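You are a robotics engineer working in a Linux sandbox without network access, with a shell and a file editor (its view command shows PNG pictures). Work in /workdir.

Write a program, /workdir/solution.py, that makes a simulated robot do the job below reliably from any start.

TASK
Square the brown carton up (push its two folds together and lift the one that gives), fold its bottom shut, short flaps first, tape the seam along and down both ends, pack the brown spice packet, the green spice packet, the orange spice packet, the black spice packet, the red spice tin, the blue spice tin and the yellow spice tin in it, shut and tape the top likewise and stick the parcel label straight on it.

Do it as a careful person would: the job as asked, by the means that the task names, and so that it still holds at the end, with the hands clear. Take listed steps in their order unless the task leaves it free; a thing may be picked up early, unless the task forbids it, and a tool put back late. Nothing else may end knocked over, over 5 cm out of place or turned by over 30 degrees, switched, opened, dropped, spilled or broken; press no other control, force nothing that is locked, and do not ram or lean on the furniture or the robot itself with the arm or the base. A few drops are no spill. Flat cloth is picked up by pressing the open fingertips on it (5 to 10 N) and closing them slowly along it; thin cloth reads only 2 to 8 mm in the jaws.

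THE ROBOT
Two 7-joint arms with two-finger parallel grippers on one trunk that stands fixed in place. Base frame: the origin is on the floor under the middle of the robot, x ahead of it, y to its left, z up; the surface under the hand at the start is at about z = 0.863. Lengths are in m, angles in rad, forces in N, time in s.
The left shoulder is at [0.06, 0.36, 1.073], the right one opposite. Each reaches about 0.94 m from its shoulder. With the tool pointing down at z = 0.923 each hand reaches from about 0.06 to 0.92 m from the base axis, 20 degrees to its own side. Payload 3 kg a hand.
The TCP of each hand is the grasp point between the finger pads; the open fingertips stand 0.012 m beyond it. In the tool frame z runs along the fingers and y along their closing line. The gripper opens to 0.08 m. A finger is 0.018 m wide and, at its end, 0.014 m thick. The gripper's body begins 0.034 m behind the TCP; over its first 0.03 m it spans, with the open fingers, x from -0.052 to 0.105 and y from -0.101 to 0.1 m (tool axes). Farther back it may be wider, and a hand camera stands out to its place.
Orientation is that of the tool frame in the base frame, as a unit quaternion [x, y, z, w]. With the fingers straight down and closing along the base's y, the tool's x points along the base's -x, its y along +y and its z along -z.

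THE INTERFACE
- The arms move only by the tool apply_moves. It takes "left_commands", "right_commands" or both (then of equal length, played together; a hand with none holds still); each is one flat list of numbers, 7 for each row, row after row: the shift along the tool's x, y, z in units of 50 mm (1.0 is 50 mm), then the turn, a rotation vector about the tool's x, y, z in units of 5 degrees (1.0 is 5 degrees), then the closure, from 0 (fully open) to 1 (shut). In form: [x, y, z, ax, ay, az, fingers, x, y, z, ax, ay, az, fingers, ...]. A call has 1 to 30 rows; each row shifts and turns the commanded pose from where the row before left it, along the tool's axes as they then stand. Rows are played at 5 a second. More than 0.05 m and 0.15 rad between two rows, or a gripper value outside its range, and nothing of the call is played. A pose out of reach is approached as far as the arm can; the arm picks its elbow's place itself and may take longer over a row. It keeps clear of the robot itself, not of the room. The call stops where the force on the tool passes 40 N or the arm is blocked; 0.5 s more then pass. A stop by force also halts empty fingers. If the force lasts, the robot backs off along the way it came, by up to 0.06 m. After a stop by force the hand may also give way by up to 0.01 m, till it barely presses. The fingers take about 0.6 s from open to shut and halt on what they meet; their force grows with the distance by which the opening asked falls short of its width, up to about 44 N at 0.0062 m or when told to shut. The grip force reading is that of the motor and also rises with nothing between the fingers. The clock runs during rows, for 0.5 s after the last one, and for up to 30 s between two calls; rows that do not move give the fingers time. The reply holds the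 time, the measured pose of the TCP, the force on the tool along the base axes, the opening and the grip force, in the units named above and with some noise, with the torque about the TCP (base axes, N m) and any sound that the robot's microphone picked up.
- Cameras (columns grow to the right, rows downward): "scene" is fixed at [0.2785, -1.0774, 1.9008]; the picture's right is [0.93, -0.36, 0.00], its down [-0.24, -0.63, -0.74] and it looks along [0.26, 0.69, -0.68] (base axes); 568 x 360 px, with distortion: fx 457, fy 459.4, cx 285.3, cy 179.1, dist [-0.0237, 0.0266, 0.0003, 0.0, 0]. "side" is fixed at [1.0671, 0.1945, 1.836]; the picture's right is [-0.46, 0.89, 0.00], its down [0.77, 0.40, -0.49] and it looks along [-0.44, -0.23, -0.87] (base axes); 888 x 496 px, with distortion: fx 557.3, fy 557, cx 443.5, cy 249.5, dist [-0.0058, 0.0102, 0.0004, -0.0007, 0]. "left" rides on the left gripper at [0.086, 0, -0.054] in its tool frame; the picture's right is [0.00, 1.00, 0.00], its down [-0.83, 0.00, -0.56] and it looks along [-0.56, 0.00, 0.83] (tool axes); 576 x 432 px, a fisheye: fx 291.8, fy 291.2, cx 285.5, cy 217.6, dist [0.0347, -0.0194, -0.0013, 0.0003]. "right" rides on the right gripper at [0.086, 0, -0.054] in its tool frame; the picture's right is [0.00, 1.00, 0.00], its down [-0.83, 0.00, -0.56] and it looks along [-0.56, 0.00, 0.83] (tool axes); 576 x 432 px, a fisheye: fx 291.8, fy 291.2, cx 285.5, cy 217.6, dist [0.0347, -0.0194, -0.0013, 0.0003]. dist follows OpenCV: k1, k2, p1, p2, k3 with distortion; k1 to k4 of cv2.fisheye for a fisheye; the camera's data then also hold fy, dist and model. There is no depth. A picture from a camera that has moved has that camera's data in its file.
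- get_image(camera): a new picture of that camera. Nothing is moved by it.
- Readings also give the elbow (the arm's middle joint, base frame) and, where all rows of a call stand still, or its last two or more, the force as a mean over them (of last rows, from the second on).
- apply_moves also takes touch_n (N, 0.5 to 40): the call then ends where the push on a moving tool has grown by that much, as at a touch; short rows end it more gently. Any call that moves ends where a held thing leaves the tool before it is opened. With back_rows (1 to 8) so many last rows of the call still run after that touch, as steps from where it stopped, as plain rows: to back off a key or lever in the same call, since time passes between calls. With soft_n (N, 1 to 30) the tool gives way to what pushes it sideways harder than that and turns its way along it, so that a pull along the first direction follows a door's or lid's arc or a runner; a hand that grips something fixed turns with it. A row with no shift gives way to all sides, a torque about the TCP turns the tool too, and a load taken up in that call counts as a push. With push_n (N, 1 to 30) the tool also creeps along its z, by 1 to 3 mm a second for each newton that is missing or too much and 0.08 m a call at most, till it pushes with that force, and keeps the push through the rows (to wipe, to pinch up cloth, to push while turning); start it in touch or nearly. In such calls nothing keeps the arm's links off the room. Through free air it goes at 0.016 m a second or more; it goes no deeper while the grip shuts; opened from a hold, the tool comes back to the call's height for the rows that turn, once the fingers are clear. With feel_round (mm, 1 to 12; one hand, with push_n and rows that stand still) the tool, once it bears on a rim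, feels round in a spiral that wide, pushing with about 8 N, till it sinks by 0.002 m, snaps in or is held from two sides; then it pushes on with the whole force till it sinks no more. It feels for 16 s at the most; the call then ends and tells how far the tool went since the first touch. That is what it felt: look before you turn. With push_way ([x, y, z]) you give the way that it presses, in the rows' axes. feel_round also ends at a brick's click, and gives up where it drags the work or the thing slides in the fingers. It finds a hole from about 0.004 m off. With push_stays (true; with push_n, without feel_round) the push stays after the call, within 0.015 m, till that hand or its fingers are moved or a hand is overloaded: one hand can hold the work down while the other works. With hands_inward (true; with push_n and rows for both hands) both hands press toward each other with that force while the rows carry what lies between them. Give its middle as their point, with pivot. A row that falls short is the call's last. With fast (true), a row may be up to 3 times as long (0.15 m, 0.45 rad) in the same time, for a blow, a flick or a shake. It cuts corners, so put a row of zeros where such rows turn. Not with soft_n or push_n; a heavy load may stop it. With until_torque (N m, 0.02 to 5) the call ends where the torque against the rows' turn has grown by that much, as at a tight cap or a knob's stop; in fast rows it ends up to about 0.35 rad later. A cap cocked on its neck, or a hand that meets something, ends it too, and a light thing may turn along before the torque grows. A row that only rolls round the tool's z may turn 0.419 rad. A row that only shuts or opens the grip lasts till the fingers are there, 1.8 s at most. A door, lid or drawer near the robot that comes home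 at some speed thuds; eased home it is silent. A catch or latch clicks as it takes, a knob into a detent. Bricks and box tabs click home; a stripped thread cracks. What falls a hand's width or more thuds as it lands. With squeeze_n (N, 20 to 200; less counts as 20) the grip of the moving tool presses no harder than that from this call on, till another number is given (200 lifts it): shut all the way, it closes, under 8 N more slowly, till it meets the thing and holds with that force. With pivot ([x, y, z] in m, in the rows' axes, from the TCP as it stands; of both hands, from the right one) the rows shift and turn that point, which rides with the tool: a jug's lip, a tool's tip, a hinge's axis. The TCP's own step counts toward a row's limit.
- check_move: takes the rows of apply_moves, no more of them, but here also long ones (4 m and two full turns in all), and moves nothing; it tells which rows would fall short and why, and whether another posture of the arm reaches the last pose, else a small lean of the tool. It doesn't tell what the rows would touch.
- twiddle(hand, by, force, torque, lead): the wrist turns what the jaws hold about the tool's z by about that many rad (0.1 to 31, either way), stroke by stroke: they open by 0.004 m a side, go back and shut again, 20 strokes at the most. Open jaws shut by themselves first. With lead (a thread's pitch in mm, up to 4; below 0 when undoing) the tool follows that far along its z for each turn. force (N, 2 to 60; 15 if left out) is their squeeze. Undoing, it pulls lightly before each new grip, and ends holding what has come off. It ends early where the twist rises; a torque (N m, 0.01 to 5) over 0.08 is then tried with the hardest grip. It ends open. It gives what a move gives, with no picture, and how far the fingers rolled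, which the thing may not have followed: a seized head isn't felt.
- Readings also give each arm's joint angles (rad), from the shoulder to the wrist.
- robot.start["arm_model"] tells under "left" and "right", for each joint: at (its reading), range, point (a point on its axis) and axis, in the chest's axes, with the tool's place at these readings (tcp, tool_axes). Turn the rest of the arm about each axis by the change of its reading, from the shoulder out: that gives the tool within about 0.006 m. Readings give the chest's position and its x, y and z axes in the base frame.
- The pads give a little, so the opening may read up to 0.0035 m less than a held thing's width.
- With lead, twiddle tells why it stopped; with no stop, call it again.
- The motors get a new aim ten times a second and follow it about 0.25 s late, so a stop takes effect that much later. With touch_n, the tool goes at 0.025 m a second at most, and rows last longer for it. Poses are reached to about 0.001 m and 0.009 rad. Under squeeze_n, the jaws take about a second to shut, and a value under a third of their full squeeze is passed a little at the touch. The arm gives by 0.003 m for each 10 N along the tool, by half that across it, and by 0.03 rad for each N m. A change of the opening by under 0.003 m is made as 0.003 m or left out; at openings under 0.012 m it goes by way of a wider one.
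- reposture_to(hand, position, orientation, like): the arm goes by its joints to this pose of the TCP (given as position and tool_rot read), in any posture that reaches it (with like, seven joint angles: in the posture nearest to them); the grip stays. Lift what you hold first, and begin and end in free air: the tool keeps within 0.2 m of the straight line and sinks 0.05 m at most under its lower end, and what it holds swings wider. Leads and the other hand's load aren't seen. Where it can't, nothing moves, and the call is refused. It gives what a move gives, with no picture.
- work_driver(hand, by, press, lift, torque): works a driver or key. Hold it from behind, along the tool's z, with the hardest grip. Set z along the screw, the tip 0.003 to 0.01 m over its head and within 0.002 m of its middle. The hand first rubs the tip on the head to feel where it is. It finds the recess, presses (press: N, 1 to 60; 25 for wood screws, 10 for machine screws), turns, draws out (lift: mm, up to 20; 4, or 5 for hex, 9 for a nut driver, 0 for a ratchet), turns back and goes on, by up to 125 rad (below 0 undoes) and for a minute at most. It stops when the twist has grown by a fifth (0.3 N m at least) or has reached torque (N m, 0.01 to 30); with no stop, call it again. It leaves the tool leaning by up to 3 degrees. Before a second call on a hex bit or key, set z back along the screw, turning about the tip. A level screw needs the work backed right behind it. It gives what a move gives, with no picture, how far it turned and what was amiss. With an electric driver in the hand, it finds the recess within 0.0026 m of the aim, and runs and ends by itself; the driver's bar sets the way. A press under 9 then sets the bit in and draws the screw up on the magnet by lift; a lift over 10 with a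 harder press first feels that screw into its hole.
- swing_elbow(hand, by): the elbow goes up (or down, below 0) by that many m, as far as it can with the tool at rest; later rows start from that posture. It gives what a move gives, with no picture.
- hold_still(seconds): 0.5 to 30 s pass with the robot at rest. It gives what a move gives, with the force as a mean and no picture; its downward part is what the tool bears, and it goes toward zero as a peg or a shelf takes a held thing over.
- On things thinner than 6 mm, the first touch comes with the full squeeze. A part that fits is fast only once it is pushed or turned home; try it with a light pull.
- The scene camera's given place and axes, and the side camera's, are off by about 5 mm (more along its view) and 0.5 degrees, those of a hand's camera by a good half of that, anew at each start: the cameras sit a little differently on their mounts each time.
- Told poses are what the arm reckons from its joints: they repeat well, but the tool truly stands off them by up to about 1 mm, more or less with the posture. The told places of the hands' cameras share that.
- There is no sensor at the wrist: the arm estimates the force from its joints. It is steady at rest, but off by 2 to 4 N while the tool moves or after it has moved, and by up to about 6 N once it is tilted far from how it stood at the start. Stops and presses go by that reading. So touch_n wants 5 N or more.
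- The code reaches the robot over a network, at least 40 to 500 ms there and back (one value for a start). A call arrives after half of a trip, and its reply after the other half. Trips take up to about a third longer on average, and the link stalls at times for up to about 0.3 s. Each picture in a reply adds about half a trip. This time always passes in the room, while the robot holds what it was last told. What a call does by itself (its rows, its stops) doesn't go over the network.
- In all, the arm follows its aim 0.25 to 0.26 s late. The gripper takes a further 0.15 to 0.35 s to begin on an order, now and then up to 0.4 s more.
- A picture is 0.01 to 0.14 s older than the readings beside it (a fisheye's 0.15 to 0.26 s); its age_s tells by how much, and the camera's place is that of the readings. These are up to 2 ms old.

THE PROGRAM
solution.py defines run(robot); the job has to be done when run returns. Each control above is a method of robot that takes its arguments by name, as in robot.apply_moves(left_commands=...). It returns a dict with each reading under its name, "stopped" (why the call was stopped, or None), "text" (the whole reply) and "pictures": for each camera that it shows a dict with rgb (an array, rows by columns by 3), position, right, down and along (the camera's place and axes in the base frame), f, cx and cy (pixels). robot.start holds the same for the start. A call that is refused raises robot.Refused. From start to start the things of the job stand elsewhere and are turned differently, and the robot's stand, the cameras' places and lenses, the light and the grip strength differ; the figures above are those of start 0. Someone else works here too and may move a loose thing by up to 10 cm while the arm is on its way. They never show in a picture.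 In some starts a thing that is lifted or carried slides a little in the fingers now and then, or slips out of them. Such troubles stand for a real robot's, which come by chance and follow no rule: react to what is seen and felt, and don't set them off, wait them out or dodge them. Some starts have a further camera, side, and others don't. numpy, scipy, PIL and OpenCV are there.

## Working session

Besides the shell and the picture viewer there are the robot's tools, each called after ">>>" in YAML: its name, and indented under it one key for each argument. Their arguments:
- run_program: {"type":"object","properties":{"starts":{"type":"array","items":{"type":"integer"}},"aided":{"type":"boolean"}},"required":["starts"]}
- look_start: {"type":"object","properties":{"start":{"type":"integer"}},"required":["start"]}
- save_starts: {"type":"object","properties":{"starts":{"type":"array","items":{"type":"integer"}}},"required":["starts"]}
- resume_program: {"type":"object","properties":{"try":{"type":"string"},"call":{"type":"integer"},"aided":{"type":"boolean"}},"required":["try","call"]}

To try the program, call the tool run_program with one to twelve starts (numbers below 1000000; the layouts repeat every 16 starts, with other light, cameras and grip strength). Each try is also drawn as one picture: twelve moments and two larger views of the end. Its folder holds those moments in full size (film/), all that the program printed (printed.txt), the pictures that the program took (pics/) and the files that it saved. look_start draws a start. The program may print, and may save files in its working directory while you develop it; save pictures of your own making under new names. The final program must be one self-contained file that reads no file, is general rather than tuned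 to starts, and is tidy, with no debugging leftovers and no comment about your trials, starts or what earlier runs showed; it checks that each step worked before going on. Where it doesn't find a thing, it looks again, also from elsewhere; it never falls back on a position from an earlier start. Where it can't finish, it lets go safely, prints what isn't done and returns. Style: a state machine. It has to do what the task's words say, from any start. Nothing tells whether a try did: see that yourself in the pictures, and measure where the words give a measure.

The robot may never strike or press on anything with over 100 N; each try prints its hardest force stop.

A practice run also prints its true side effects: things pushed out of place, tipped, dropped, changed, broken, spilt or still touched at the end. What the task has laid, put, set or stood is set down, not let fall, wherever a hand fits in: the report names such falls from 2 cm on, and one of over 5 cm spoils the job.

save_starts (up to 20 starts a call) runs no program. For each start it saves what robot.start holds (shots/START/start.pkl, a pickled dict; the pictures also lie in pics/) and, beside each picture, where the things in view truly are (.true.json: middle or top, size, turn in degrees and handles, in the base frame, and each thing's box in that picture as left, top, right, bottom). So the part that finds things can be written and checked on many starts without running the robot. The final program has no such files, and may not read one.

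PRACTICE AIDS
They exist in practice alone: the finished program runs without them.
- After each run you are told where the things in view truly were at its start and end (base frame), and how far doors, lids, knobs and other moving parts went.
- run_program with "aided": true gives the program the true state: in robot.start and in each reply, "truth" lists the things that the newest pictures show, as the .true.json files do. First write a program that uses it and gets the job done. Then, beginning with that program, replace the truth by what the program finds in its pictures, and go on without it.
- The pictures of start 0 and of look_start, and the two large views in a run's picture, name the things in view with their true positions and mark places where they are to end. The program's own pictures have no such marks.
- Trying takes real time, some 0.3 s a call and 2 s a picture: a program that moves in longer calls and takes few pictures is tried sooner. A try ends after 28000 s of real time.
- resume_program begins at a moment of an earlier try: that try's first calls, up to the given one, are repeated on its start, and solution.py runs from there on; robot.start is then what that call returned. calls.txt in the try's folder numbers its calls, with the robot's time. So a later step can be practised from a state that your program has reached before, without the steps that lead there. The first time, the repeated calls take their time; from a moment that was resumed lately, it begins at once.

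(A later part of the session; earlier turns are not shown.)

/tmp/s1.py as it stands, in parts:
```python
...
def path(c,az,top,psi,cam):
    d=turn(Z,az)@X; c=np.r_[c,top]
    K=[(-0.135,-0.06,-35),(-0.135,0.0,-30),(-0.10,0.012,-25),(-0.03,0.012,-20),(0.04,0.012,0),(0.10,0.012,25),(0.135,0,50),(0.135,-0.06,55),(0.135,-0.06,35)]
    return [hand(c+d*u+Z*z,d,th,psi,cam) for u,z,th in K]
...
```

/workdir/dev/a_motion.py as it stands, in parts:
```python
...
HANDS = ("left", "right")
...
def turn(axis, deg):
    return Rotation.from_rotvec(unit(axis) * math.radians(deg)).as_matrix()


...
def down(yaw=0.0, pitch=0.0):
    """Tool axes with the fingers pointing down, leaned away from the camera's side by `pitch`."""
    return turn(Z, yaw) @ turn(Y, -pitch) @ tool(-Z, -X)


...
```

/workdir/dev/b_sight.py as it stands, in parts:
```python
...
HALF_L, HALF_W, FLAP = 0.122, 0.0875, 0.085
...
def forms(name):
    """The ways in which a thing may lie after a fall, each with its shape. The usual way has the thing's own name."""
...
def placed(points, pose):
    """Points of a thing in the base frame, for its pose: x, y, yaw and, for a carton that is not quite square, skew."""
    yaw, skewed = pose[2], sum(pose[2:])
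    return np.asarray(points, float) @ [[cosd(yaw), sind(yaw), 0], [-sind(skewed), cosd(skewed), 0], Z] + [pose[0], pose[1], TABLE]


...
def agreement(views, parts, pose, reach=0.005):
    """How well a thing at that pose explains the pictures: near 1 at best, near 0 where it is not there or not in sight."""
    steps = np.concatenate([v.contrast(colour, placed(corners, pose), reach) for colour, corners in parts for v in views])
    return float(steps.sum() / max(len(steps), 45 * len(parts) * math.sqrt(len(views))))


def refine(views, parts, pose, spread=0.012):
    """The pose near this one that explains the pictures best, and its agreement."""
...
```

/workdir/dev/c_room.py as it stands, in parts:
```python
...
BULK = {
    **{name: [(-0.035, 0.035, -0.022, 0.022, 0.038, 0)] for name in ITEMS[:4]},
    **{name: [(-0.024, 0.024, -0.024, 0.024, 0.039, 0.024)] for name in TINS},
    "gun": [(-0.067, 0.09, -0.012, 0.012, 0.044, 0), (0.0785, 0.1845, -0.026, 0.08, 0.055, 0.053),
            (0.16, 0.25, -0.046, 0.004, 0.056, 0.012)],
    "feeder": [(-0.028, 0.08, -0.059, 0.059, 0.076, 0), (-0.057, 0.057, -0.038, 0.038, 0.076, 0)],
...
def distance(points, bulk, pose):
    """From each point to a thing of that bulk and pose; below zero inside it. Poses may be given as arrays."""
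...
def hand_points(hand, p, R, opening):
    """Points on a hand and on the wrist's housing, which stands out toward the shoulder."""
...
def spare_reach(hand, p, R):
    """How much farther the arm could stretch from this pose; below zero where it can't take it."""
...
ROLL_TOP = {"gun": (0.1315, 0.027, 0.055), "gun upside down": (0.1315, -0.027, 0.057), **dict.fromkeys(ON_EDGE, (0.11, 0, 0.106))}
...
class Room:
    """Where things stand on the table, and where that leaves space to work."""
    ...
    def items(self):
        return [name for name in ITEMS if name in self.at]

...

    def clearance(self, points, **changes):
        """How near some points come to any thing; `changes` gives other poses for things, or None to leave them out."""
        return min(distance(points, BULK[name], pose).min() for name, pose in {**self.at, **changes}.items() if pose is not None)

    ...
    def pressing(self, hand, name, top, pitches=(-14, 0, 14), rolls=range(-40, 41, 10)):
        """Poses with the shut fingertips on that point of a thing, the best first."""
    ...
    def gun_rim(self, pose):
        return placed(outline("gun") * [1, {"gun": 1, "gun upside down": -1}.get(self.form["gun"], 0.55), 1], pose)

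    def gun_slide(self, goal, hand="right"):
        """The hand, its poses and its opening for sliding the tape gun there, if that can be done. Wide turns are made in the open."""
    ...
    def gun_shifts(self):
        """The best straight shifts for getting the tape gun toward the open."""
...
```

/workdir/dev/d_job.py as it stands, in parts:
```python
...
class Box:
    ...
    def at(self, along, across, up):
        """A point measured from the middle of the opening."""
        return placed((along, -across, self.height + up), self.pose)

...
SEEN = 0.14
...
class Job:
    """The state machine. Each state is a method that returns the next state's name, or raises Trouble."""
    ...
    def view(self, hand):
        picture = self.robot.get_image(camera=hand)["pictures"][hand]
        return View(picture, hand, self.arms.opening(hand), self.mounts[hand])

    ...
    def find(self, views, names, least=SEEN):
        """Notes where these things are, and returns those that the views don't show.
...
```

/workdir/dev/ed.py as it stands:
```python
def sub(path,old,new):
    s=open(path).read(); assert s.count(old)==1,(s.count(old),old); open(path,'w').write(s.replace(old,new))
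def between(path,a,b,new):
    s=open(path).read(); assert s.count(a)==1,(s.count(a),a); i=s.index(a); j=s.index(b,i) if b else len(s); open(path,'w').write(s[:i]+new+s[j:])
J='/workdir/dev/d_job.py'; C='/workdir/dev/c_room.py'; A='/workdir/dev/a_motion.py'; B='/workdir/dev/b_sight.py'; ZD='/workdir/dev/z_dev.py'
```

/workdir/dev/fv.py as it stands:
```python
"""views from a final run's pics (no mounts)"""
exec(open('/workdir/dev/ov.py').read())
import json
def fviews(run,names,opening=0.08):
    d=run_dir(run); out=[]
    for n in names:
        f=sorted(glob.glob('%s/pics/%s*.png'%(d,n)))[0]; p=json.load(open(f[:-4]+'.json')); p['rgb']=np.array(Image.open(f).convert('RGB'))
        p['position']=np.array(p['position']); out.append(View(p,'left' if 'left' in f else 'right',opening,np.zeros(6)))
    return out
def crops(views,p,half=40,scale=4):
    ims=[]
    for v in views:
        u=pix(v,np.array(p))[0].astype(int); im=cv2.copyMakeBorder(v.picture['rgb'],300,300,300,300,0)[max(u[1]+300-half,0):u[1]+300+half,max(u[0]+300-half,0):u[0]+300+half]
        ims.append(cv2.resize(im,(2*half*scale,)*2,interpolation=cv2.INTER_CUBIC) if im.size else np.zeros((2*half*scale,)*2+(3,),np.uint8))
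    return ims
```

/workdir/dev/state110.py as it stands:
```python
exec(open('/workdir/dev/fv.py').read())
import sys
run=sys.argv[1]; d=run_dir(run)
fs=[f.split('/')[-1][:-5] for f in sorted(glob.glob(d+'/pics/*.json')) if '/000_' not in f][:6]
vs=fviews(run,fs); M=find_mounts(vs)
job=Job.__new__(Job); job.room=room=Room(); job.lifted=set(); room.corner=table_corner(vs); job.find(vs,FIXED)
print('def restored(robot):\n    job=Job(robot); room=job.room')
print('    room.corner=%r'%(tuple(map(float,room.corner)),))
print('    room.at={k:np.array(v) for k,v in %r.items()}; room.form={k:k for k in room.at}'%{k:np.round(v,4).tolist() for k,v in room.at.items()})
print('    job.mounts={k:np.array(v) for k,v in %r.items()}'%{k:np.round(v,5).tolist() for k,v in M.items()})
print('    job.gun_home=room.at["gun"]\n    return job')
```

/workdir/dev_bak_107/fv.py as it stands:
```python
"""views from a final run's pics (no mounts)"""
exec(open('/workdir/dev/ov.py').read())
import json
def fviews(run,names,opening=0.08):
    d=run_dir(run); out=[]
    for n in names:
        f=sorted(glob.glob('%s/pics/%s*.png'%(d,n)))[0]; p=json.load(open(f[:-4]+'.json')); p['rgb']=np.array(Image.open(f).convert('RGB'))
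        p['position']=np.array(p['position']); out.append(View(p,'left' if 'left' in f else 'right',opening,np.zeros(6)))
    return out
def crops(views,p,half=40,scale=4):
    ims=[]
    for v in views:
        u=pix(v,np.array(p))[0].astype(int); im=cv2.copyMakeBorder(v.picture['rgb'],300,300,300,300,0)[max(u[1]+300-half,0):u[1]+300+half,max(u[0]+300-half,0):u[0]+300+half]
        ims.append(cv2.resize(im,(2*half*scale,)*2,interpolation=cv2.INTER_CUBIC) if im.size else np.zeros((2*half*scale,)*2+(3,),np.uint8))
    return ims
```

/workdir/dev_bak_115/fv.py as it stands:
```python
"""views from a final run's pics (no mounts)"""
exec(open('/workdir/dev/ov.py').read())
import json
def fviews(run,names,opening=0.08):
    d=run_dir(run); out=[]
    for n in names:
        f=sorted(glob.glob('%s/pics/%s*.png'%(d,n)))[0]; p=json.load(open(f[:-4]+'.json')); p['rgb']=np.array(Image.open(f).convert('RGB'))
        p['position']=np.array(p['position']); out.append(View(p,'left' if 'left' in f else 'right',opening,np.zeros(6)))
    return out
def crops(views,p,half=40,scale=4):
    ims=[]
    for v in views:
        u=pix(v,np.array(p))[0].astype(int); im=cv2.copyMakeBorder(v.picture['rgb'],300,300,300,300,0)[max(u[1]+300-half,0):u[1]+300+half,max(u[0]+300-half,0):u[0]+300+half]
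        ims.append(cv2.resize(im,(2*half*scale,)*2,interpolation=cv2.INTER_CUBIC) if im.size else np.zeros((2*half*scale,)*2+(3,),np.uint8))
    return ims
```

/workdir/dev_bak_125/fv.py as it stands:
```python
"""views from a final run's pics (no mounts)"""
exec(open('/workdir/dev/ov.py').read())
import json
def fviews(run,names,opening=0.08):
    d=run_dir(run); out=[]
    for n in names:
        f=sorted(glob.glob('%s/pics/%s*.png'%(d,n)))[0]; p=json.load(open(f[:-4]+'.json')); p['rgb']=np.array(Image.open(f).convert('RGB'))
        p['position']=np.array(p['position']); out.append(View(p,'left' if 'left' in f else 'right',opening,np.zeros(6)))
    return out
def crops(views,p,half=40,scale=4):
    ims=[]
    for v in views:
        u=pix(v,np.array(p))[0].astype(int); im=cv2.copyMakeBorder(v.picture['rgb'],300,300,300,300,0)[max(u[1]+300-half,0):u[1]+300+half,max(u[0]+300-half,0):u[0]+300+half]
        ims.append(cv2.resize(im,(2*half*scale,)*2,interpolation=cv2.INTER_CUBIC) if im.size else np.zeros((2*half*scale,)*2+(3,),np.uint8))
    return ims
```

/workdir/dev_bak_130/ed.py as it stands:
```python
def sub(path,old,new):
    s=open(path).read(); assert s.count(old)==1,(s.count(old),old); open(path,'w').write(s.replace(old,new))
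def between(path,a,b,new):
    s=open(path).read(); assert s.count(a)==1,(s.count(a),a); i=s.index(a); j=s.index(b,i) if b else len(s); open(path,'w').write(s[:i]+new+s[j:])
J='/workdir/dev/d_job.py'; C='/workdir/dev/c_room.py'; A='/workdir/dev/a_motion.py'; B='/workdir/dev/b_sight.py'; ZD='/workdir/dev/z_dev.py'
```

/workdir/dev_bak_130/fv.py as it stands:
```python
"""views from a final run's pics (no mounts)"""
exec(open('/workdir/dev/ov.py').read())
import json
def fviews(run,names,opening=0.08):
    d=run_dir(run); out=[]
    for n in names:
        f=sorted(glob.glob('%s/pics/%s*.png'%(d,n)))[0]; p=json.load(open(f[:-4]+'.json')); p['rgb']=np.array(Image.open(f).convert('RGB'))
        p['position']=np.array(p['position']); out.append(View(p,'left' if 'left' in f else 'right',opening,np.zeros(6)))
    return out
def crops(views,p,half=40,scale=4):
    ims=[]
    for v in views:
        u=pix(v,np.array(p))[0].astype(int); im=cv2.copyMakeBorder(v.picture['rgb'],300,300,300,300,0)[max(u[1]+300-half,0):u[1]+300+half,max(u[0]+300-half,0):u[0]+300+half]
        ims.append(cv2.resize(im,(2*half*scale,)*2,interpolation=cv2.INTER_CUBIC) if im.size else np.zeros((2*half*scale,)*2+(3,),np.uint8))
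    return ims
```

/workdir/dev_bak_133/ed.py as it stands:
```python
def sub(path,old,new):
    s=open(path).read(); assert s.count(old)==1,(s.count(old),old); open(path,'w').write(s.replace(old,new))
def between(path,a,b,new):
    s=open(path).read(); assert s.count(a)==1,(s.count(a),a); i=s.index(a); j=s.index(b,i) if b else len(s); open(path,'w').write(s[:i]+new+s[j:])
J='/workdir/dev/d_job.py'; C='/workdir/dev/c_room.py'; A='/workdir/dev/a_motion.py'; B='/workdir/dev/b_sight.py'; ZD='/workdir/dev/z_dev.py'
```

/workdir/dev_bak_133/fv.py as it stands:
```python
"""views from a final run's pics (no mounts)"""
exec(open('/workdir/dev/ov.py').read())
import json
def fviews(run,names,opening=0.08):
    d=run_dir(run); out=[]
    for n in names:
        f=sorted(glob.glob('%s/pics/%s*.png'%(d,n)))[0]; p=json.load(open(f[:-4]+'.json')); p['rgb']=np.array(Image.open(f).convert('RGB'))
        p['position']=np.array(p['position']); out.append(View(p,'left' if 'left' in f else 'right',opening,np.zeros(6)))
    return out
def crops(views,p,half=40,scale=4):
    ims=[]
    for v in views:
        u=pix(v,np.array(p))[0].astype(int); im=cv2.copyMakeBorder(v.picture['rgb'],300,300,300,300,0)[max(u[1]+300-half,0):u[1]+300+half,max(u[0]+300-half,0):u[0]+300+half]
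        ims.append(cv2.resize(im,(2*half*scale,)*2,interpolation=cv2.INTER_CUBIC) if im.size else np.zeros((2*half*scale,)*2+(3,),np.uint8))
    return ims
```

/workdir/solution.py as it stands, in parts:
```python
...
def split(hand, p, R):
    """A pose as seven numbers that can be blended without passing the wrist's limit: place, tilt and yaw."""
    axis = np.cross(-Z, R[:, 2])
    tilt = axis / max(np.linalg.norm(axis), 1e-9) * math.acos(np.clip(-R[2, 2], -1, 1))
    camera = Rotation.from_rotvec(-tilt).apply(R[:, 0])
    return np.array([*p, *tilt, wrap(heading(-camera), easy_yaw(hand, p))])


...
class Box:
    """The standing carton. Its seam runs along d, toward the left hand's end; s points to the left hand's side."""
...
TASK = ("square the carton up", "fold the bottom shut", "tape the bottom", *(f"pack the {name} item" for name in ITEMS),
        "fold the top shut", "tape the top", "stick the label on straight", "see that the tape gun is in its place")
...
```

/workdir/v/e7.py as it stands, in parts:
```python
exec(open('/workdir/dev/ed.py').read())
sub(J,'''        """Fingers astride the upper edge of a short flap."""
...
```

View /workdir/v/m.png

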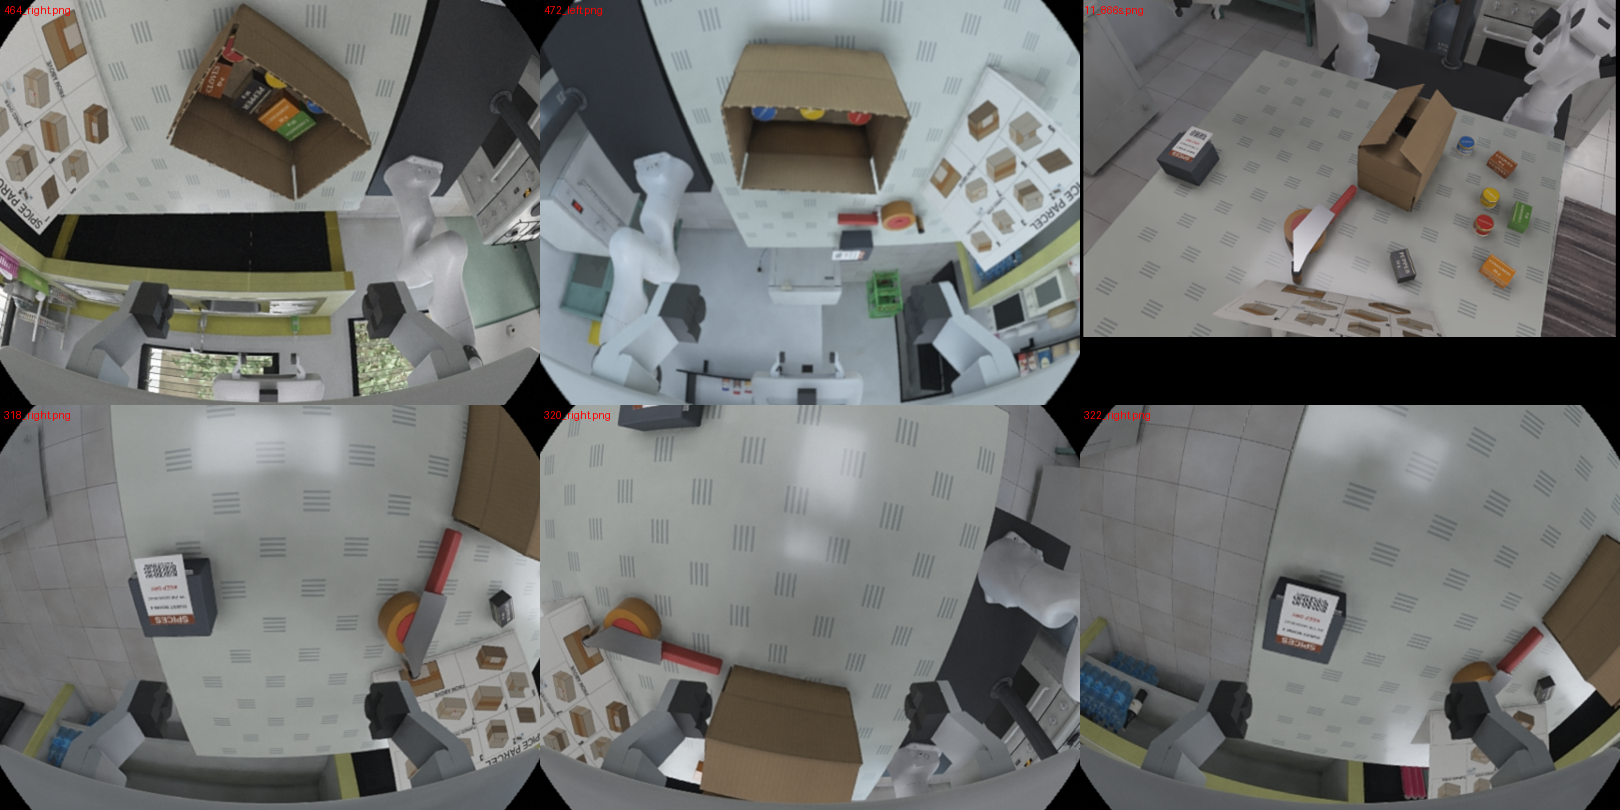

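```bash
cd /workdir; sed -n '/def bring_gun/,/def take_gun/p' dev/d_job.py | head -95; python3 dev/state110.py 133_start138 > /tmp/st138.txt; sed -n 3,4p /tmp/st138.txt; grep -n "apply_moves" runs/133_start138/calls.txt | wc -l; cat dev/gunplan.py | head -20
```

```text
    def bring_gun(self, goal, fits=lambda pose: True):
        """Sees to it that the tape gun lies near that pose, the right way up."""
        room = self.room
        for _ in range(10):
            self.find_again("right", ["gun"], 2 * SEEN)
            pose, form = room.at["gun"], room.form["gun"]
            wanted = goal if form == "gun" else room.righting_place()
            there = math.dist(pose[:2], wanted[:2]) < 0.025 and abs(wrap(pose[2] - wanted[2])) < 12
            if form in ("gun on its roll", "gun on its roller") and (steps := room.gun_tipping(pose)):
                self.tip_gun(steps)
            elif form == "gun with its handle up" and there:
                self.lower_handle()
            elif form == "gun upside down" and there:
                self.turn_gun_over()
            elif form == "gun" and there and fits(pose):
                return
            elif plan := room.gun_slide(wanted):
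                self.slide_gun(*plan)
            else:
                self.free_gun()
        raise Trouble("can't get the tape gun to its place")

    def free_gun(self):
        """Shifts the gun some way toward the open: in the fingers if a hand has room to grip it, or else under their tips."""
        room = self.room
        self.find(self.views, ["leaflet"])
        shifts = room.gun_shifts()
        plans = (room.gun_slide(room.at["gun"] + shift, hand) for shift in shifts[:4] for hand in ("right", "left"))
        if plan := next(filter(None, plans), None):
            self.slide_gun(*plan)
        else:
            self.drag("gun", room.gun_dragging(shifts))
        self.arms.travel(left=[camera_pose(*BESIDE["left"])])

    def grip_gun(self, hand, p, R, opening, newtons):
        arms = self.arms
        arms.travel(**{hand: [(*above(hand, p, R, 0.31), opening), (reachable(hand, p + 0.1 * Z, R),), (p + 0.04 * Z,)]})
        arms.trim(hand)
        if arms.move(**{hand: [(p,)]}, touch_n=8):
            raise Trouble("the hand met something on its way to the tape gun")
        arms.shut(hand, newtons=newtons)
        arms.check_grip(hand, 0.015)

    def slide_gun(self, hand, steps, opening, newtons=200):
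        """Shifts the gun by its top, with the hand's body high enough to pass over the label's feeder."""
        arms, (p, R) = self.arms, steps[-1]
        self.grip_gun(hand, *steps[0], opening, newtons)
        arms.move(**{hand: steps}, speed=0.04, spin=0.3)
        arms.move(**{hand: [(None, None, opening)] * 3 + [(p + 0.04 * Z,), above(hand, p, R, 0.3)]})

    def lower_handle(self):
        """Rocks the gun back round its roll, in a grip light enough to let it swivel."""
        pose = self.room.at["gun"]
        arc = [(0.1255 - 0.1785 * cosd(angle), 0, 0.053 + 0.1785 * sind(angle)) for angle in np.linspace(58.7, -7, 9)]
        self.slide_gun("right", [(p, down(pose[2])) for p in placed(arc, pose)], 0.08, 20)

    def tip_gun(self, steps):
        """Leans the gun past its balance, and draws the open fingers out from under it."""
        arms, (p, R) = self.arms, steps[-1]
        self.grip_gun("right", *steps[0], 0.08, 20)
        arms.move(right=steps[:-1], speed=0.04, spin=0.3)
        arms.move(right=[(None, None, 0.08)] * 3 + [(p,)], speed=0.03)
        arms.move(right=[(reachable("right", p + 0.2 * Z, R),)])

    def turn_gun_over(self):
        """Lets the gun hang from the end of its handle, and lays it down to the other side."""
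        arms, pose = self.arms, self.room.at["gun"]
        p, (x, y, _) = placed((-0.047, 0, 0.022), pose), gun_in_the_open(0)

        def hanging(ahead, height, pitch):
            return {"right": (np.array([x - 0.047 + ahead, y, TABLE + height]), down(0, pitch))}

        self.grip_gun("right", p, down(pose[2] + 180), 0.05, 20)
        arms.move(right=[(p + 0.31 * Z,)], speed=0.08)
        arms.travel(right=[hanging(0.3, 0.33, 0)["right"]], speed=0.12, spin=0.5)
        arms.sweep(hanging, [(0.3, 0.33, 0), (0.28, 0.32, 40), (0.21, 0.28, 40), (0.13, 0.23, 30), (0.05, 0.14, 15),
                             (0.01, 0.06, 0), (0, 0.031, 0)], speed=0.06, spin=0.4)
        arms.move(right=[(None, None, 0.05)] * 3 + [hanging(0, 0.25, 0)["right"]])

    def hold_flaps(self):
        arms, box = self.arms, self.box
        arms.travel(left=[box.astride(0.1, 0.075)])
        arms.move(left=[box.astride(*key) for key in ((0.05, 0.075), (0.035, 0.055), (0.02, 0.04), (-0.002, 0.04))], speed=0.05)
        arms.press_down("left", 14)

    def take_gun(self):
    room.corner=(0.19423709915128973, 0.45505598481208076, 2.0)
    room.at={k:np.array(v) for k,v in {'gun': [0.4838, -0.408, 5.218], 'leaflet': [0.9194, 0.034, 10.8154], 'feeder': [0.7599, -0.5553, 2.3691]}.items()}; room.form={k:k for k in room.at}
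185
"gunplan.py: random gun poses -> can the planners bring it home?"
exec(open('/workdir/dev/lib.py').read())
import pickle,time
L=pickle.load(open('/workdir/v/layouts2.pkl','rb'))
def setup(k):
    room=Room(); at,room.corner=L[k]; room.at={n:np.array(at[n]) for n in FIXED}; room.at['open']=np.array(SHUT_AT); room.form={n:n for n in SHAPES}; return room
def bring(room,goal,fits,o):
    for _ in range(10):
        pose,form=room.at['gun'],room.form['gun']
        wanted=goal if form=='gun' else room.righting_place()
        there=math.dist(pose[:2],wanted[:2])<0.025 and abs(wrap(pose[2]-wanted[2]))<12
        if 'its roll' in form and room.gun_tipping(pose): room.form['gun']='gun'; o.append('tip')
        elif 'handle up' in form and there: room.form['gun']='gun on its roll'; o.append('lower')
        elif form=='gun upside down' and there: room.form['gun']='gun'; room.at['gun']=gun_in_the_open(0); o.append('over')
        elif form=='gun' and there and fits(pose): return True
        elif plan:=room.gun_slide(wanted) or next(filter(None,(room.gun_slide(pose+s,h) for s in room.gun_shifts()[:4] for h in ('right','left'))),None):
            steps=plan[1]; o.append(plan[0][0]+'%.0f'%np.degrees(np.arccos(-steps[0][1][2,2])))
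            Q=steps[-1][1]@steps[0][1].T; p=Q@(np.array([*pose[:2],0])-steps[0][0]*[1,1,0])+steps[-1][0]; room.at['gun']=np.array([*p[:2],pose[2]+heading(Q@X)]); o.append('slide%d'%len(steps))
        else:
            plan=room.gun_dragging(room.gun_shifts())
```

```bash
cd /workdir; cat > /tmp/t.py <<'EOF'
exec(open('/workdir/dev/fv.py').read())
vs=fviews('133_start138',['315_right' if False else '318_right','320_right','322_right'])
room=Room(); room.corner=(0.19423709915128973, 0.45505598481208076, 2.0)
room.at={k:np.array(v) for k,v in {'gun': [0.4838, -0.408, 5.218], 'leaflet': [0.9194, 0.034, 10.8154], 'feeder': [0.7599, -0.5553, 2.3691],'open':[0.526,0.017,176],'black':[0.814,0.129,39]}.items()}; room.form={k:k for k in room.at}
job=Job.__new__(Job); job.room=room; job.lifted={'gun'}; print(job.find(vs,['gun']),room.at['gun'],room.form['gun'])
pose=room.at['gun']; print('roll top',placed(ROLL_TOP[room.form['gun']],pose),'clearance',room.clearance(room.gun_rim(pose),gun=None),[(n,distance(room.gun_rim(pose),BULK[n],room.at[n]).min().round(3)) for n in ('open','leaflet')])
S=room.gun_shifts(); print(np.round(S,3).tolist())
for h in HANDS:
    print(h,'press',len(room.pressing(h,'gun',ROLL_TOP[room.form['gun']])),len(room.pressing(h,'gun',ROLL_TOP[room.form['gun']],range(-42,43,14))),[len(room.pressing(h,'gun',(x,0,0.056))) for x in (0.1,0.08)])
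    for x in (0.07,0.05,0.035,0,-0.04):
        o=[]
        for twist,pitch,roll in itertools.product((0,180),(0,25,-25),(0,12,-12)):
            p,R=placed((x,0,0.04),pose),down(pose[2]+twist,pitch)@turn(X,roll)
            o.append((round(float(min(room.clearance(hand_points(h,p,R,0.05),gun=None),spare_reach(h,p,R))),3),round(spare_reach(h,p,R),3),twist,pitch,roll))
        print('  ',x,sorted(o)[-2:])
print([[bool(room.gun_slide(pose+s,h)) for h in HANDS] for s in S])
EOF
python3 /tmp/t.py
```

```text
[] [ 7.10498790e-01 -9.00750752e-02  1.72680572e+02] gun upside down
roll top [ 0.58351017 -0.04654187  0.92      ] clearance -0.0813616029744097 [('open', np.float64(-0.081)), ('leaflet', np.float64(0.16))]
[[-0.038, -0.237, 0.0], [0.025, -0.239, 0.0], [-0.098, -0.219, 0.0], [0.086, -0.224, 0.0], [-0.151, -0.186, 0.0], [-0.027, -0.168, 0.0], [0.018, -0.169, 0.0], [-0.069, -0.155, 0.0]]
left press 0 0 [0, 0]
   0.07 [(-0.021, -0.008, 180, -25, 0), (-0.02, -0.008, 0, 25, 0)]
   0.05 [(-0.012, 0.037, 180, 0, -12), (-0.011, 0.037, 0, 0, 12)]
   0.035 [(-0.011, 0.024, 180, 0, -12), (-0.01, 0.024, 0, 0, 12)]
   0 [(-0.006, -0.006, 0, 0, 12), (0.008, 0.016, 0, 0, 0)]
   -0.04 [(-0.003, -0.001, 0, 0, -12), (-0.003, -0.001, 180, 0, 12)]
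right press 0 0 [0, 0]
   0.07 [(-0.015, 0.105, 0, 25, 12), (-0.015, 0.105, 180, -25, -12)]
   0.05 [(-0.01, 0.086, 0, 25, 12), (-0.01, 0.086, 180, -25, -12)]
   0.035 [(-0.0, 0.048, 0, 25, 0), (0.001, 0.073, 0, 25, 12)]
   0 [(0.017, 0.017, 0, 25, 0), (0.035, 0.041, 0, 25, 12)]
   -0.04 [(0.008, 0.068, 0, 0, 0), (0.01, 0.087, 0, 0, 12)]
[[False, False], [False, False], [False, False], [False, False], [False, False], [False, False], [False, False], [False, False]]
```

```bash
cd /workdir; grep -n "screen" -B6 -A14 dev/b_sight.py | sed -n '/def sample/,$p' | head -70; sed -n '/^def likeliest/,/^def [a-k]/p' dev/b_sight.py | head -20; sed -n 244,250p dev/b_sight.py; ls runs/133_start138/pics | grep png | tail -9 | tr '\n' ' '
```

```text
def likeliest(views, name, ways):
    """The pose, agreement and form of the best of these ways to lie, each as (form, shape, cells). An odd one has to fit better."""
    fits = [(*search(views, parts, YAWS.get(form, YAWS[name]), where), form) for form, parts, where in ways if np.any(where)]
    return max(((pose, score - 0.08 * (name in ITEMS and form != name), form) for pose, score, form in fits), key=lambda fit: fit[1])


def find_mounts(views):
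        starts = [(*AREA[i, j, :2], yaw) + shift for yaw in yaws for shift in AROUND]
        pose, score = refine(views, parts, max(starts, key=lambda pose: agreement(views, parts, pose, 0.012)))
        found.append((pose, score * (np.linalg.norm(AREA[where][:, :2] - pose[:2], axis=1).min() < 0.008)))
        best[max(i - 10, 0):i + 11, max(j - 10, 0):j + 11] = -9
    return max(found, key=lambda f: f[1])


301_right.png 303_right.png 305_right.png 312_left.png 313_right.png 315_right.png 318_right.png 320_right.png 322_right.png 
```

```bash
cd /workdir; cat > /tmp/t2.py <<'EOF'
exec(open('/workdir/dev/fv.py').read())
import os
ns=[os.path.basename(f)[:-4] for f in sorted(glob.glob('/workdir/runs/133_start138/pics/*.png'))][-4:]
vs=fviews('133_start138',ns)
room=Room(); room.corner=(0.19423709915128973, 0.45505598481208076, 2.0)
room.at={k:np.array(v) for k,v in {'gun': [0.4838, -0.408, 5.218], 'leaflet': [0.9194, 0.034, 10.8154], 'feeder': [0.7599, -0.5553, 2.3691],'open':[0.526,0.017,176],'black':[0.814,0.129,39]}.items()}; room.form={k:k for k in room.at}
job=Job.__new__(Job); job.room=room; job.lifted={'gun'}; print(ns,job.find(vs,['gun'],2*SEEN),room.at['gun'],room.form['gun'])
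for f,parts in forms('gun').items():
    print(f,[(np.round(r[0],3).tolist(),round(r[1],3)) for r in (refine(vs,parts,np.array(p),0.02) for p in ([0.71,-0.09,172.7],[0.73,-0.093,-7.3]))])
EOF
python3 /tmp/t2.py
```

```text
['315_right', '318_right', '320_right', '322_right'] [] [ 7.10411276e-01 -8.99900099e-02  1.71956707e+02] gun upside down
gun [([0.709, -0.084, 156.25], np.float64(0.185)), ([0.723, -0.097, -7.475], np.float64(0.233))]
gun upside down [([0.71, -0.09, 171.845], np.float64(0.521)), ([0.724, -0.091, -6.369], np.float64(0.436))]
gun on its roll [([0.71, -0.08, 166.345], np.float64(0.16)), ([0.713, -0.101, -26.051], np.float64(0.259))]
gun on its roller [([0.711, -0.085, 175.544], np.float64(0.275)), ([0.729, -0.09, -16.23], np.float64(0.235))]
gun with its handle up [([0.71, -0.065, 173.835], np.float64(0.113)), ([0.7, -0.133, 48.735], np.float64(0.0))]
```

```bash
cd /workdir; grep -n "screen" dev/[a-y]_*.py; grep -n "screen is not None" -B12 -A14 dev/b_sight.py; cat dev/regress.py | head -30
```

```text
dev/b_sight.py:106:    With `screen` set to the standing carton's pose, what lies behind that counts as out of sight."""
dev/b_sight.py:109:        self.picture, self.hand, self.screen = picture, hand, None
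dev/b_sight.py:145:        if self.screen is not None:
dev/b_sight.py:146:            values[self.screened(points)] = np.nan
dev/b_sight.py:149:    def screened(self, points):
dev/b_sight.py:151:        eye, ends = ((p - placed((0, 0, 0), self.screen)) @ turn(Z, self.screen[2]) for p in (self.eye, points))
dev/d_job.py:208:            view.screen = room.at.get("open")
133-        """The places on the table that these points hide."""
134-        return self.eye + (points - self.eye) * ((self.eye[2] - TABLE) / np.maximum(self.eye[2] - points[:, 2:], 0.01))
135-
136-    def sample(self, image, points):
137-        """What a picture-sized array holds where the points show, and NaN where they don't."""
138-        x, y, z = np.moveaxis((points - self.eye) @ self.axes.T, -1, 0)
139-        c, r = self.picture, np.maximum(np.hypot(x, y), 1e-9)
140-        angle = np.minimum(np.arctan2(r, z), 1.3)
141-        scale = angle * np.polyval([*c["dist"][::-1], 1], angle ** 2) / r
142-        u, v = np.float32(x * scale * c["f"] + c["cx"]), np.float32(y * scale * c["fy"] + c["cy"])
143-        values = cv2.remap(image, u, v, cv2.INTER_LINEAR, borderMode=cv2.BORDER_REPLICATE)
144-        values[cv2.remap(self.hidden.view(np.uint8), u, v, cv2.INTER_NEAREST, borderValue=1) > 0] = np.nan
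145:        if self.screen is not None:
146-            values[self.screened(points)] = np.nan
147-        return values
148-
149-    def screened(self, points):
150-        """Whether the lines of sight to these points pass through the carton."""
151-        eye, ends = ((p - placed((0, 0, 0), self.screen)) @ turn(Z, self.screen[2]) for p in (self.eye, points))
152-        low, high = ((np.array(corner) - eye) / (ends - eye) for corner in ((-HALF_L, -HALF_W, -1), (HALF_L, HALF_W, 0.185)))
153-        return np.minimum(low, high).max(-1) < np.minimum(np.maximum(low, high).min(-1), 1)
154-
155-    def likeness(self, colour):
156-        """From 0 to 1 for each pixel. Several colours stand for a pattern of them."""
157-        if colour not in self.maps:
158-            if isinstance(colour, tuple):
159-                like = cv2.morphologyEx(np.max([self.likeness(one) for one in colour], axis=0), cv2.MORPH_CLOSE, np.ones((7, 7)))
"regress.py FILE OUT RUNGLOB...: survey and in-pack searches of final-build runs with that program"
import sys,glob,json,pickle,time,os
os.environ['OMP_NUM_THREADS']='1'
exec(open(sys.argv[1]).read())
from PIL import Image
cv2.setNumThreads(1)
def load(f,M=None):
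    p=json.load(open(f)); p['rgb']=np.array(Image.open(f[:-5]+'.png').convert('RGB')); p['position']=np.array(p['position'])
    h='left' if 'left' in f else 'right'; return View(p,h,0.08,np.zeros(6) if M is None else M[h])
def at(f,eye): return np.linalg.norm(np.array(json.load(open(f))['position'])-eye)<0.025
out={}
for d in sorted(sum((glob.glob('/workdir/runs/'+g) for g in sys.argv[3:]),[])):
    fs=[f for f in sorted(glob.glob(d+'/pics/*.json')) if '/000_' not in f and 'true' not in f]
    t=time.time(); vs=[load(f) for f in fs[:6]]; M=find_mounts(vs)
    job=Job.__new__(Job); job.room=room=Room(); job.lifted=set(); room.corner=table_corner(vs)
    missing=job.find(vs,('flat',*FIXED,*ITEMS))
    out[d,'survey']={k:(p,agreement(vs,SHAPES[k],p)) for k,p in room.at.items()}
    print(d[14:],missing,round(time.time()-t),flush=True)
    room.at.pop('flat',None)
    for k in ITEMS: room.at.pop(k,None)
    n=0
    for i in range(6,len(fs)-3):
        if at(fs[i],BESIDE['left'][0]) and at(fs[i+2],LOOKOUTS[0]['left'][0]) and at(fs[i+3],LOOKOUTS[1]['left'][0]):
            pose,s=refine([load(f,M) for f in fs[i:i+2]],standing(0.103,0),np.array([*PACK_AT,0]),0.03)
            if s<0.3: continue
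            room.at['open']=pose[:3]; vs=[load(f,M) for f in fs[i+2:i+4]]
            for v in vs: v.screen=pose[:3]
            out[d,fs[i+2][-13:-5]]={k:search(vs,SHAPES[k],YAWS[k],room.region(k,k,ITEMS)) for k in ('black','brown','red','blue')}
            n+=1
            if n>3: break
```

```bash
cd /workdir; python3 - <<'EOF'
exec(open('dev/ed.py').read())
sub(B,'''    def likeness(self, colour):''','''    def in_carton(self, point):
        """Whether that point lies well inside the carton."""
        return self.screen is not None and np.all(abs((point - placed((0, 0, 0), self.screen)) @ turn(Z, self.screen[2]))
                                                  < (HALF_L - 0.015, HALF_W - 0.015, 0.1))

    def likeness(self, colour):''')
sub(B,'''near 0 where it is not there or not in sight."""
''','''near 0 where it is not there or not in sight."""
    if any(views[0].in_carton(placed(corners.mean(0), pose)) for _, corners in parts):
        return 0.0
''')
EOF
sed -i "s/\['315_right' if False else '318_right'/['315_right','318_right'/" /tmp/t.py; python3 /tmp/t.py | cut -c1-220; grep -n "def fallen_in" -A14 dev/d_job.py; awk '{print $1,$2,$4}' runs/133_start138/calls.txt | sed -n '150,196p' | tr '\n' ';' | sed 's/apply_moves/m/g; s/get_image/I/g'
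```

```text
[] [ 7.23878381e-01 -9.12928332e-02  3.53653427e+02] gun upside down
roll top [ 0.85158783 -0.13266366  0.92      ] clearance -0.036243551801254895 [('open', np.float64(0.011)), ('leaflet', np.float64(-0.036))]
[[-0.206, -0.124, 0.0], [-0.231, -0.066, 0.0], [-0.167, -0.173, 0.0], [-0.146, -0.088, 0.0], [-0.163, -0.047, 0.0], [-0.116, -0.21, 0.0], [-0.118, -0.122, 0.0], [-0.082, -0.149, 0.0]]
left press 0 0 [0, 0]
   0.07 [(-0.025, -0.004, 0, 25, -12), (-0.025, -0.004, 180, -25, 12)]
   0.05 [(-0.022, -0.022, 0, 0, 12), (-0.022, -0.022, 180, 0, -12)]
   0.035 [(-0.008, -0.008, 0, 0, 12), (-0.008, -0.008, 180, 0, -12)]
   0 [(-0.015, 0.024, 180, 0, -12), (0.004, 0.004, 180, 0, 0)]
   -0.04 [(-0.009, 0.016, 0, 0, -12), (-0.009, 0.016, 180, 0, 12)]
right press 83 147 [63, 91]
   0.07 [(0.013, 0.047, 0, 0, -12), (0.013, 0.047, 180, 0, 12)]
   0.05 [(0.01, 0.065, 0, 0, -12), (0.01, 0.065, 180, 0, 12)]
   0.035 [(0.008, 0.079, 0, 0, -12), (0.009, 0.079, 180, 0, 12)]
   0 [(0.01, 0.111, 180, 0, 12), (0.027, 0.027, 180, 25, 12)]
   -0.04 [(0.008, 0.04, 180, 25, 0), (0.01, 0.064, 180, 25, 12)]
[[False, False], [False, False], [False, True], [False, False], [False, False], [False, True], [False, True], [False, True]]
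852:    def fallen_in(self, name, lane):
853-        """The pose of an item that has gone from the table and shows in the carton."""
854-        box = self.box
855-        if not self.find(self.look(LOOKOUTS[0]) + self.look(LOOKOUTS[1]), [name], 1.5 * SEEN):
856-            return None
857-        views = [view for along in (0.07, -0.07) for view in self.look({"left": (box.at(along, 0.045, 0.23), box.pose[2] + 90, 0)})]
858-        for view in views:
859-            view.learn("not card", placed(lattice(-0.06, 0.06, -0.08, 0.08, 0.008, 0.008, 0.01), box.pose)[None])
860-        along, across = (AREA - box.at(0, 0, 0)) @ box.d, (AREA - box.at(0, 0, 0)) @ box.s
861-        inside = (abs(along) < 0.1) & (abs(across) < 0.07)
862-        empty = [end * along < inner - 0.025 for end, inner in SLOTS[lane] if (end, inner) not in self.slots[lane]]
863-        empty = np.all([inside, abs(along) < 0.04, lane * across > -0.01, *empty], axis=0)
864-        ways = [(form, [(colour, corners + layer * Z)], inside) for form, [(colour, corners)] in forms(name).items()
865-                for layer in (0.006, 0.045) if form not in RAISED]
866-        pose, score, _ = likeliest(views, name, [(name, [("not card", SHAPES[name][0][1] + 0.006 * Z)], empty), *ways])
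150 388.3 I;151 388.5 I;152 392.3 m;153 392.4 I;154 394.9 m;155 395.0 I;156 398.9 m;157 399.0 I;158 402.2 m;159 402.3 I;160 434.4 m;161 436.4 m;162 437.2 m;163 438.0 m;164 441.0 m;165 441.1 I;166 441.3 I;167 445.1 m;168 445.3 I;169 447.7 m;170 447.8 I;171 451.7 m;172 451.8 I;173 455.1 m;174 455.2 I;175 487.3 m;176 489.3 m;177 490.1 m;178 490.9 m;179 493.9 m;180 494.0 I;181 494.2 I;182 498.1 m;183 498.2 I;184 500.6 m;185 500.7 I;186 504.6 m;187 504.7 I;188 508.1 m;189 508.2 I;190 540.3 m;191 542.3 m;192 543.1 m;193 544.0 m;194 547.2 m;195 547.3 I;196 547.4 I;
```

```bash
cd /workdir; cat > /tmp/probe4.txt <<'EOF'
def run(robot):
    job=restored(robot); job.side="bottom"; job.box=box=Box((0.526,0.017,176),0.187); job.room.at["open"]=box.pose
    job.room.at["black"]=np.array([0.814,0.129,39]); job.room.form["black"]="black"
    job.done=set(TASK[:2]); job.lifted={"gun"}; job.state="tape"; job.attempt=1
    def log(name):
        f=getattr(job,name)
        def logged(*a):
            print(name,[x for x in a[:1] if isinstance(x,str)],job.room.at["gun"].round(3).tolist(),job.room.form["gun"],len(job.views))
            f(*a); robot.get_image(camera="scene")
        setattr(job,name,logged)
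    for n in "drag slide_gun tip_gun lower_handle turn_gun_over take_gun".split(): log(n)
    job.flip=lambda:"done"
    job.run()
EOF
cat dev/[a-y]_*.py /tmp/st138.txt /tmp/probe4.txt > solution.py
```

```text
(no output)
```

>>> resume_program:
  try: "133_start138"
  call: 149

```text
start 138: the program ran to its end; ended at 939 s after 165 calls; force stops 0; side effects: none; picture: runs/134_start138/film.png
truly, at the start (base frame, m): brown carton middle [0.589, -0.013, 0.865], turned -83.0 degrees; spice packet middle [0.392, 0.288, 0.882], turned 67.0 degrees; brown carton inside top [0.544, -0.019, 0.951], turned -83.0 degrees; spice packet middle [0.592, 0.161, 0.882], turned -166.0 degrees; spice packet middle [0.726, 0.348, 0.882], turned 74.0 degrees; spice packet middle [0.814, 0.129, 0.882], turned 39.0 degrees; spice tin middle [0.616, 0.285, 0.882], turned -92.0 degrees; spice tin middle [0.676, 0.196, 0.882], turned 101.0 degrees; spice tin middle [0.525, 0.281, 0.882], turned -117.0 degrees; parcel label middle [0.758, -0.556, 0.938], turned -87.0 degrees; brown carton back bottom flap middle [0.518, -0.194, 0.875], turned to 0.0 degrees (shut 90.0, open 0.0); brown carton right bottom flap middle [0.526, -0.228, 0.868], turned to -0.0 degrees (shut 90.0, open 0.0); brown carton back wall middle [0.611, -0.182, 0.875], turned to 178.0 degrees (shut 90.0, open 0.0); brown carton front bottom flap middle [0.496, -0.025, 0.865], turned to 0.0 degrees (shut 90.0, open 0.0); brown carton left bottom flap middle [0.495, 0.01, 0.872], turned to 0.0 degrees (shut 90.0, open 0.0); brown carton left wall middle [0.584, 0.022, 0.872], turned to 2.0 degrees (shut 90.0, open 0.0)
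truly, at the end (base frame, m): brown carton middle [0.534, -0.066, 0.999], turned -3.0 degrees; spice packet middle [0.392, 0.288, 0.882], turned 67.0 degrees; brown carton inside top [0.539, 0.02, 1.044], turned -3.0 degrees; spice packet middle [0.548, 0.371, 0.882], turned -180.0 degrees; spice packet middle [0.726, 0.348, 0.882], turned 74.0 degrees; spice packet middle [0.814, 0.129, 0.882], turned 39.0 degrees; spice tin middle [0.616, 0.285, 0.882], turned -92.0 degrees; spice tin middle [0.37, 0.169, 0.882], turned 111.0 degrees; spice tin middle [0.525, 0.281, 0.882], turned -117.0 degrees; parcel label middle [0.758, -0.556, 0.938], turned -87.0 degrees; brown carton left bottom flap middle [0.462, 0.025, 1.046], turned to 90.0 degrees (shut 90.0, open 0.0); brown carton right bottom flap middle [0.619, 0.016, 1.046], turned to 90.0 degrees (shut 90.0, open 0.0); brown carton left wall middle [0.418, 0.028, 0.999], turned to 89.5 degrees (shut 90.0, open 0.0); brown carton back bottom flap middle [0.543, 0.064, 1.05], turned to 90.3 degrees (shut 90.0, open 0.0); brown carton right wall middle [0.662, 0.013, 0.999], turned to 89.5 degrees (shut 90.0, open 0.0); brown carton front bottom flap middle [0.537, -0.023, 1.05], turned to 90.3 degrees (shut 90.0, open 0.0)
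truly, parts that move: brown carton back bottom flap turns from 90 (shut) to 0 (open) degrees: 0 at the start, -1.1 to 90.3 on the way, 90.3 at the end; brown carton right bottom flap turns from 90 (shut) to 0 (open) degrees: -0 at the start, -1.3 to 120.2 on the way, 90 at the end; brown carton back wall turns from 90 (shut) to 0 (open) degrees: 178 at the start, 48.2 to 178 on the way, 90.5 at the end; brown carton front bottom flap turns from 90 (shut) to 0 (open) degrees: 0 at the start, 0 to 90.3 on the way, 90.3 at the end; brown carton left bottom flap turns from 90 (shut) to 0 (open) degrees: 0 at the start, -1 to 119.4 on the way, 90 at the end; brown carton left wall turns from 90 (shut) to 0 (open) degrees: 2 at the start, 2 to 131.8 on the way, 89.5 at the end; brown carton left top flap turns from 90 (shut) to 0 (open) degrees: 0 at the start, 0 to 0 on the way, 0 at the end; brown carton right top flap turns from 90 (shut) to 0 (open) degrees: -0 at the start, -0 to -0 on the way, 0 at the end
slide_gun ['right'] [0.713, -0.088, -6.854] gun upside down 2
turn_gun_over [] [0.406, -0.291, 1.284] gun upside down 2
slide_gun ['right'] [0.415, -0.3, -0.897] gun 2
take_gun [] [0.484, -0.408, 5.247] gun 2
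tape: the tape gun has slid in the fingers
slide_gun ['right'] [0.409, -0.281, 337.283] gun 4
take_gun [] [0.484, -0.409, 5.314] gun 2
Not done: pack the brown item; pack the green item; pack the orange item; pack the black item; pack the red item; pack the blue item; pack the yellow item; fold the top shut; tape the top; stick the label on straight; see that the tape gun is in its place.
```

```bash
cd /workdir; cp final_v7.py solution.py
```

```text
(no output)
```

```bash
cd /workdir; cat dev/[a-y]_*.py > final_v8.py; cp final_v8.py solution.py; diff final_v7.py final_v8.py; awk 'length>140' solution.py; python3 -c "import solution"; grep -n -i "open(\|import \|start [0-9]\|trial\|truth\|debug\|TODO" solution.py | head -20; cp -r dev dev_bak_135
```

```text
377a378,382
>     def in_carton(self, point):
>         """Whether that point lies well inside the carton."""
>         return self.screen is not None and np.all(abs((point - placed((0, 0, 0), self.screen)) @ turn(Z, self.screen[2]))
>                                                   < (HALF_L - 0.015, HALF_W - 0.015, 0.1))
> 
435a441,442
>     if any(views[0].in_carton(placed(corners.mean(0), pose)) for _, corners in parts):
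>         return 0.0
13:import collections
14:import contextlib
15:import functools
16:import itertools
17:import math
18:import numpy as np
19:import cv2
20:from scipy.optimize import least_squares, minimize
21:from scipy.spatial.transform import Rotation
628:def gun_in_the_open(yaw):
811:        turning = [gun_in_the_open(yaw) for yaw in yaws] if np.ptp(yaws) > 25 else []
851:            poses = [gun_in_the_open(yaw + twist) for twist in sorted(range(-180, 180, 10), key=abs)]
853:        return gun_in_the_open(wrap(0, yaw, 180))
1562:        p, (x, y, _) = placed((-0.047, 0, 0.022), pose), gun_in_the_open(0)
```

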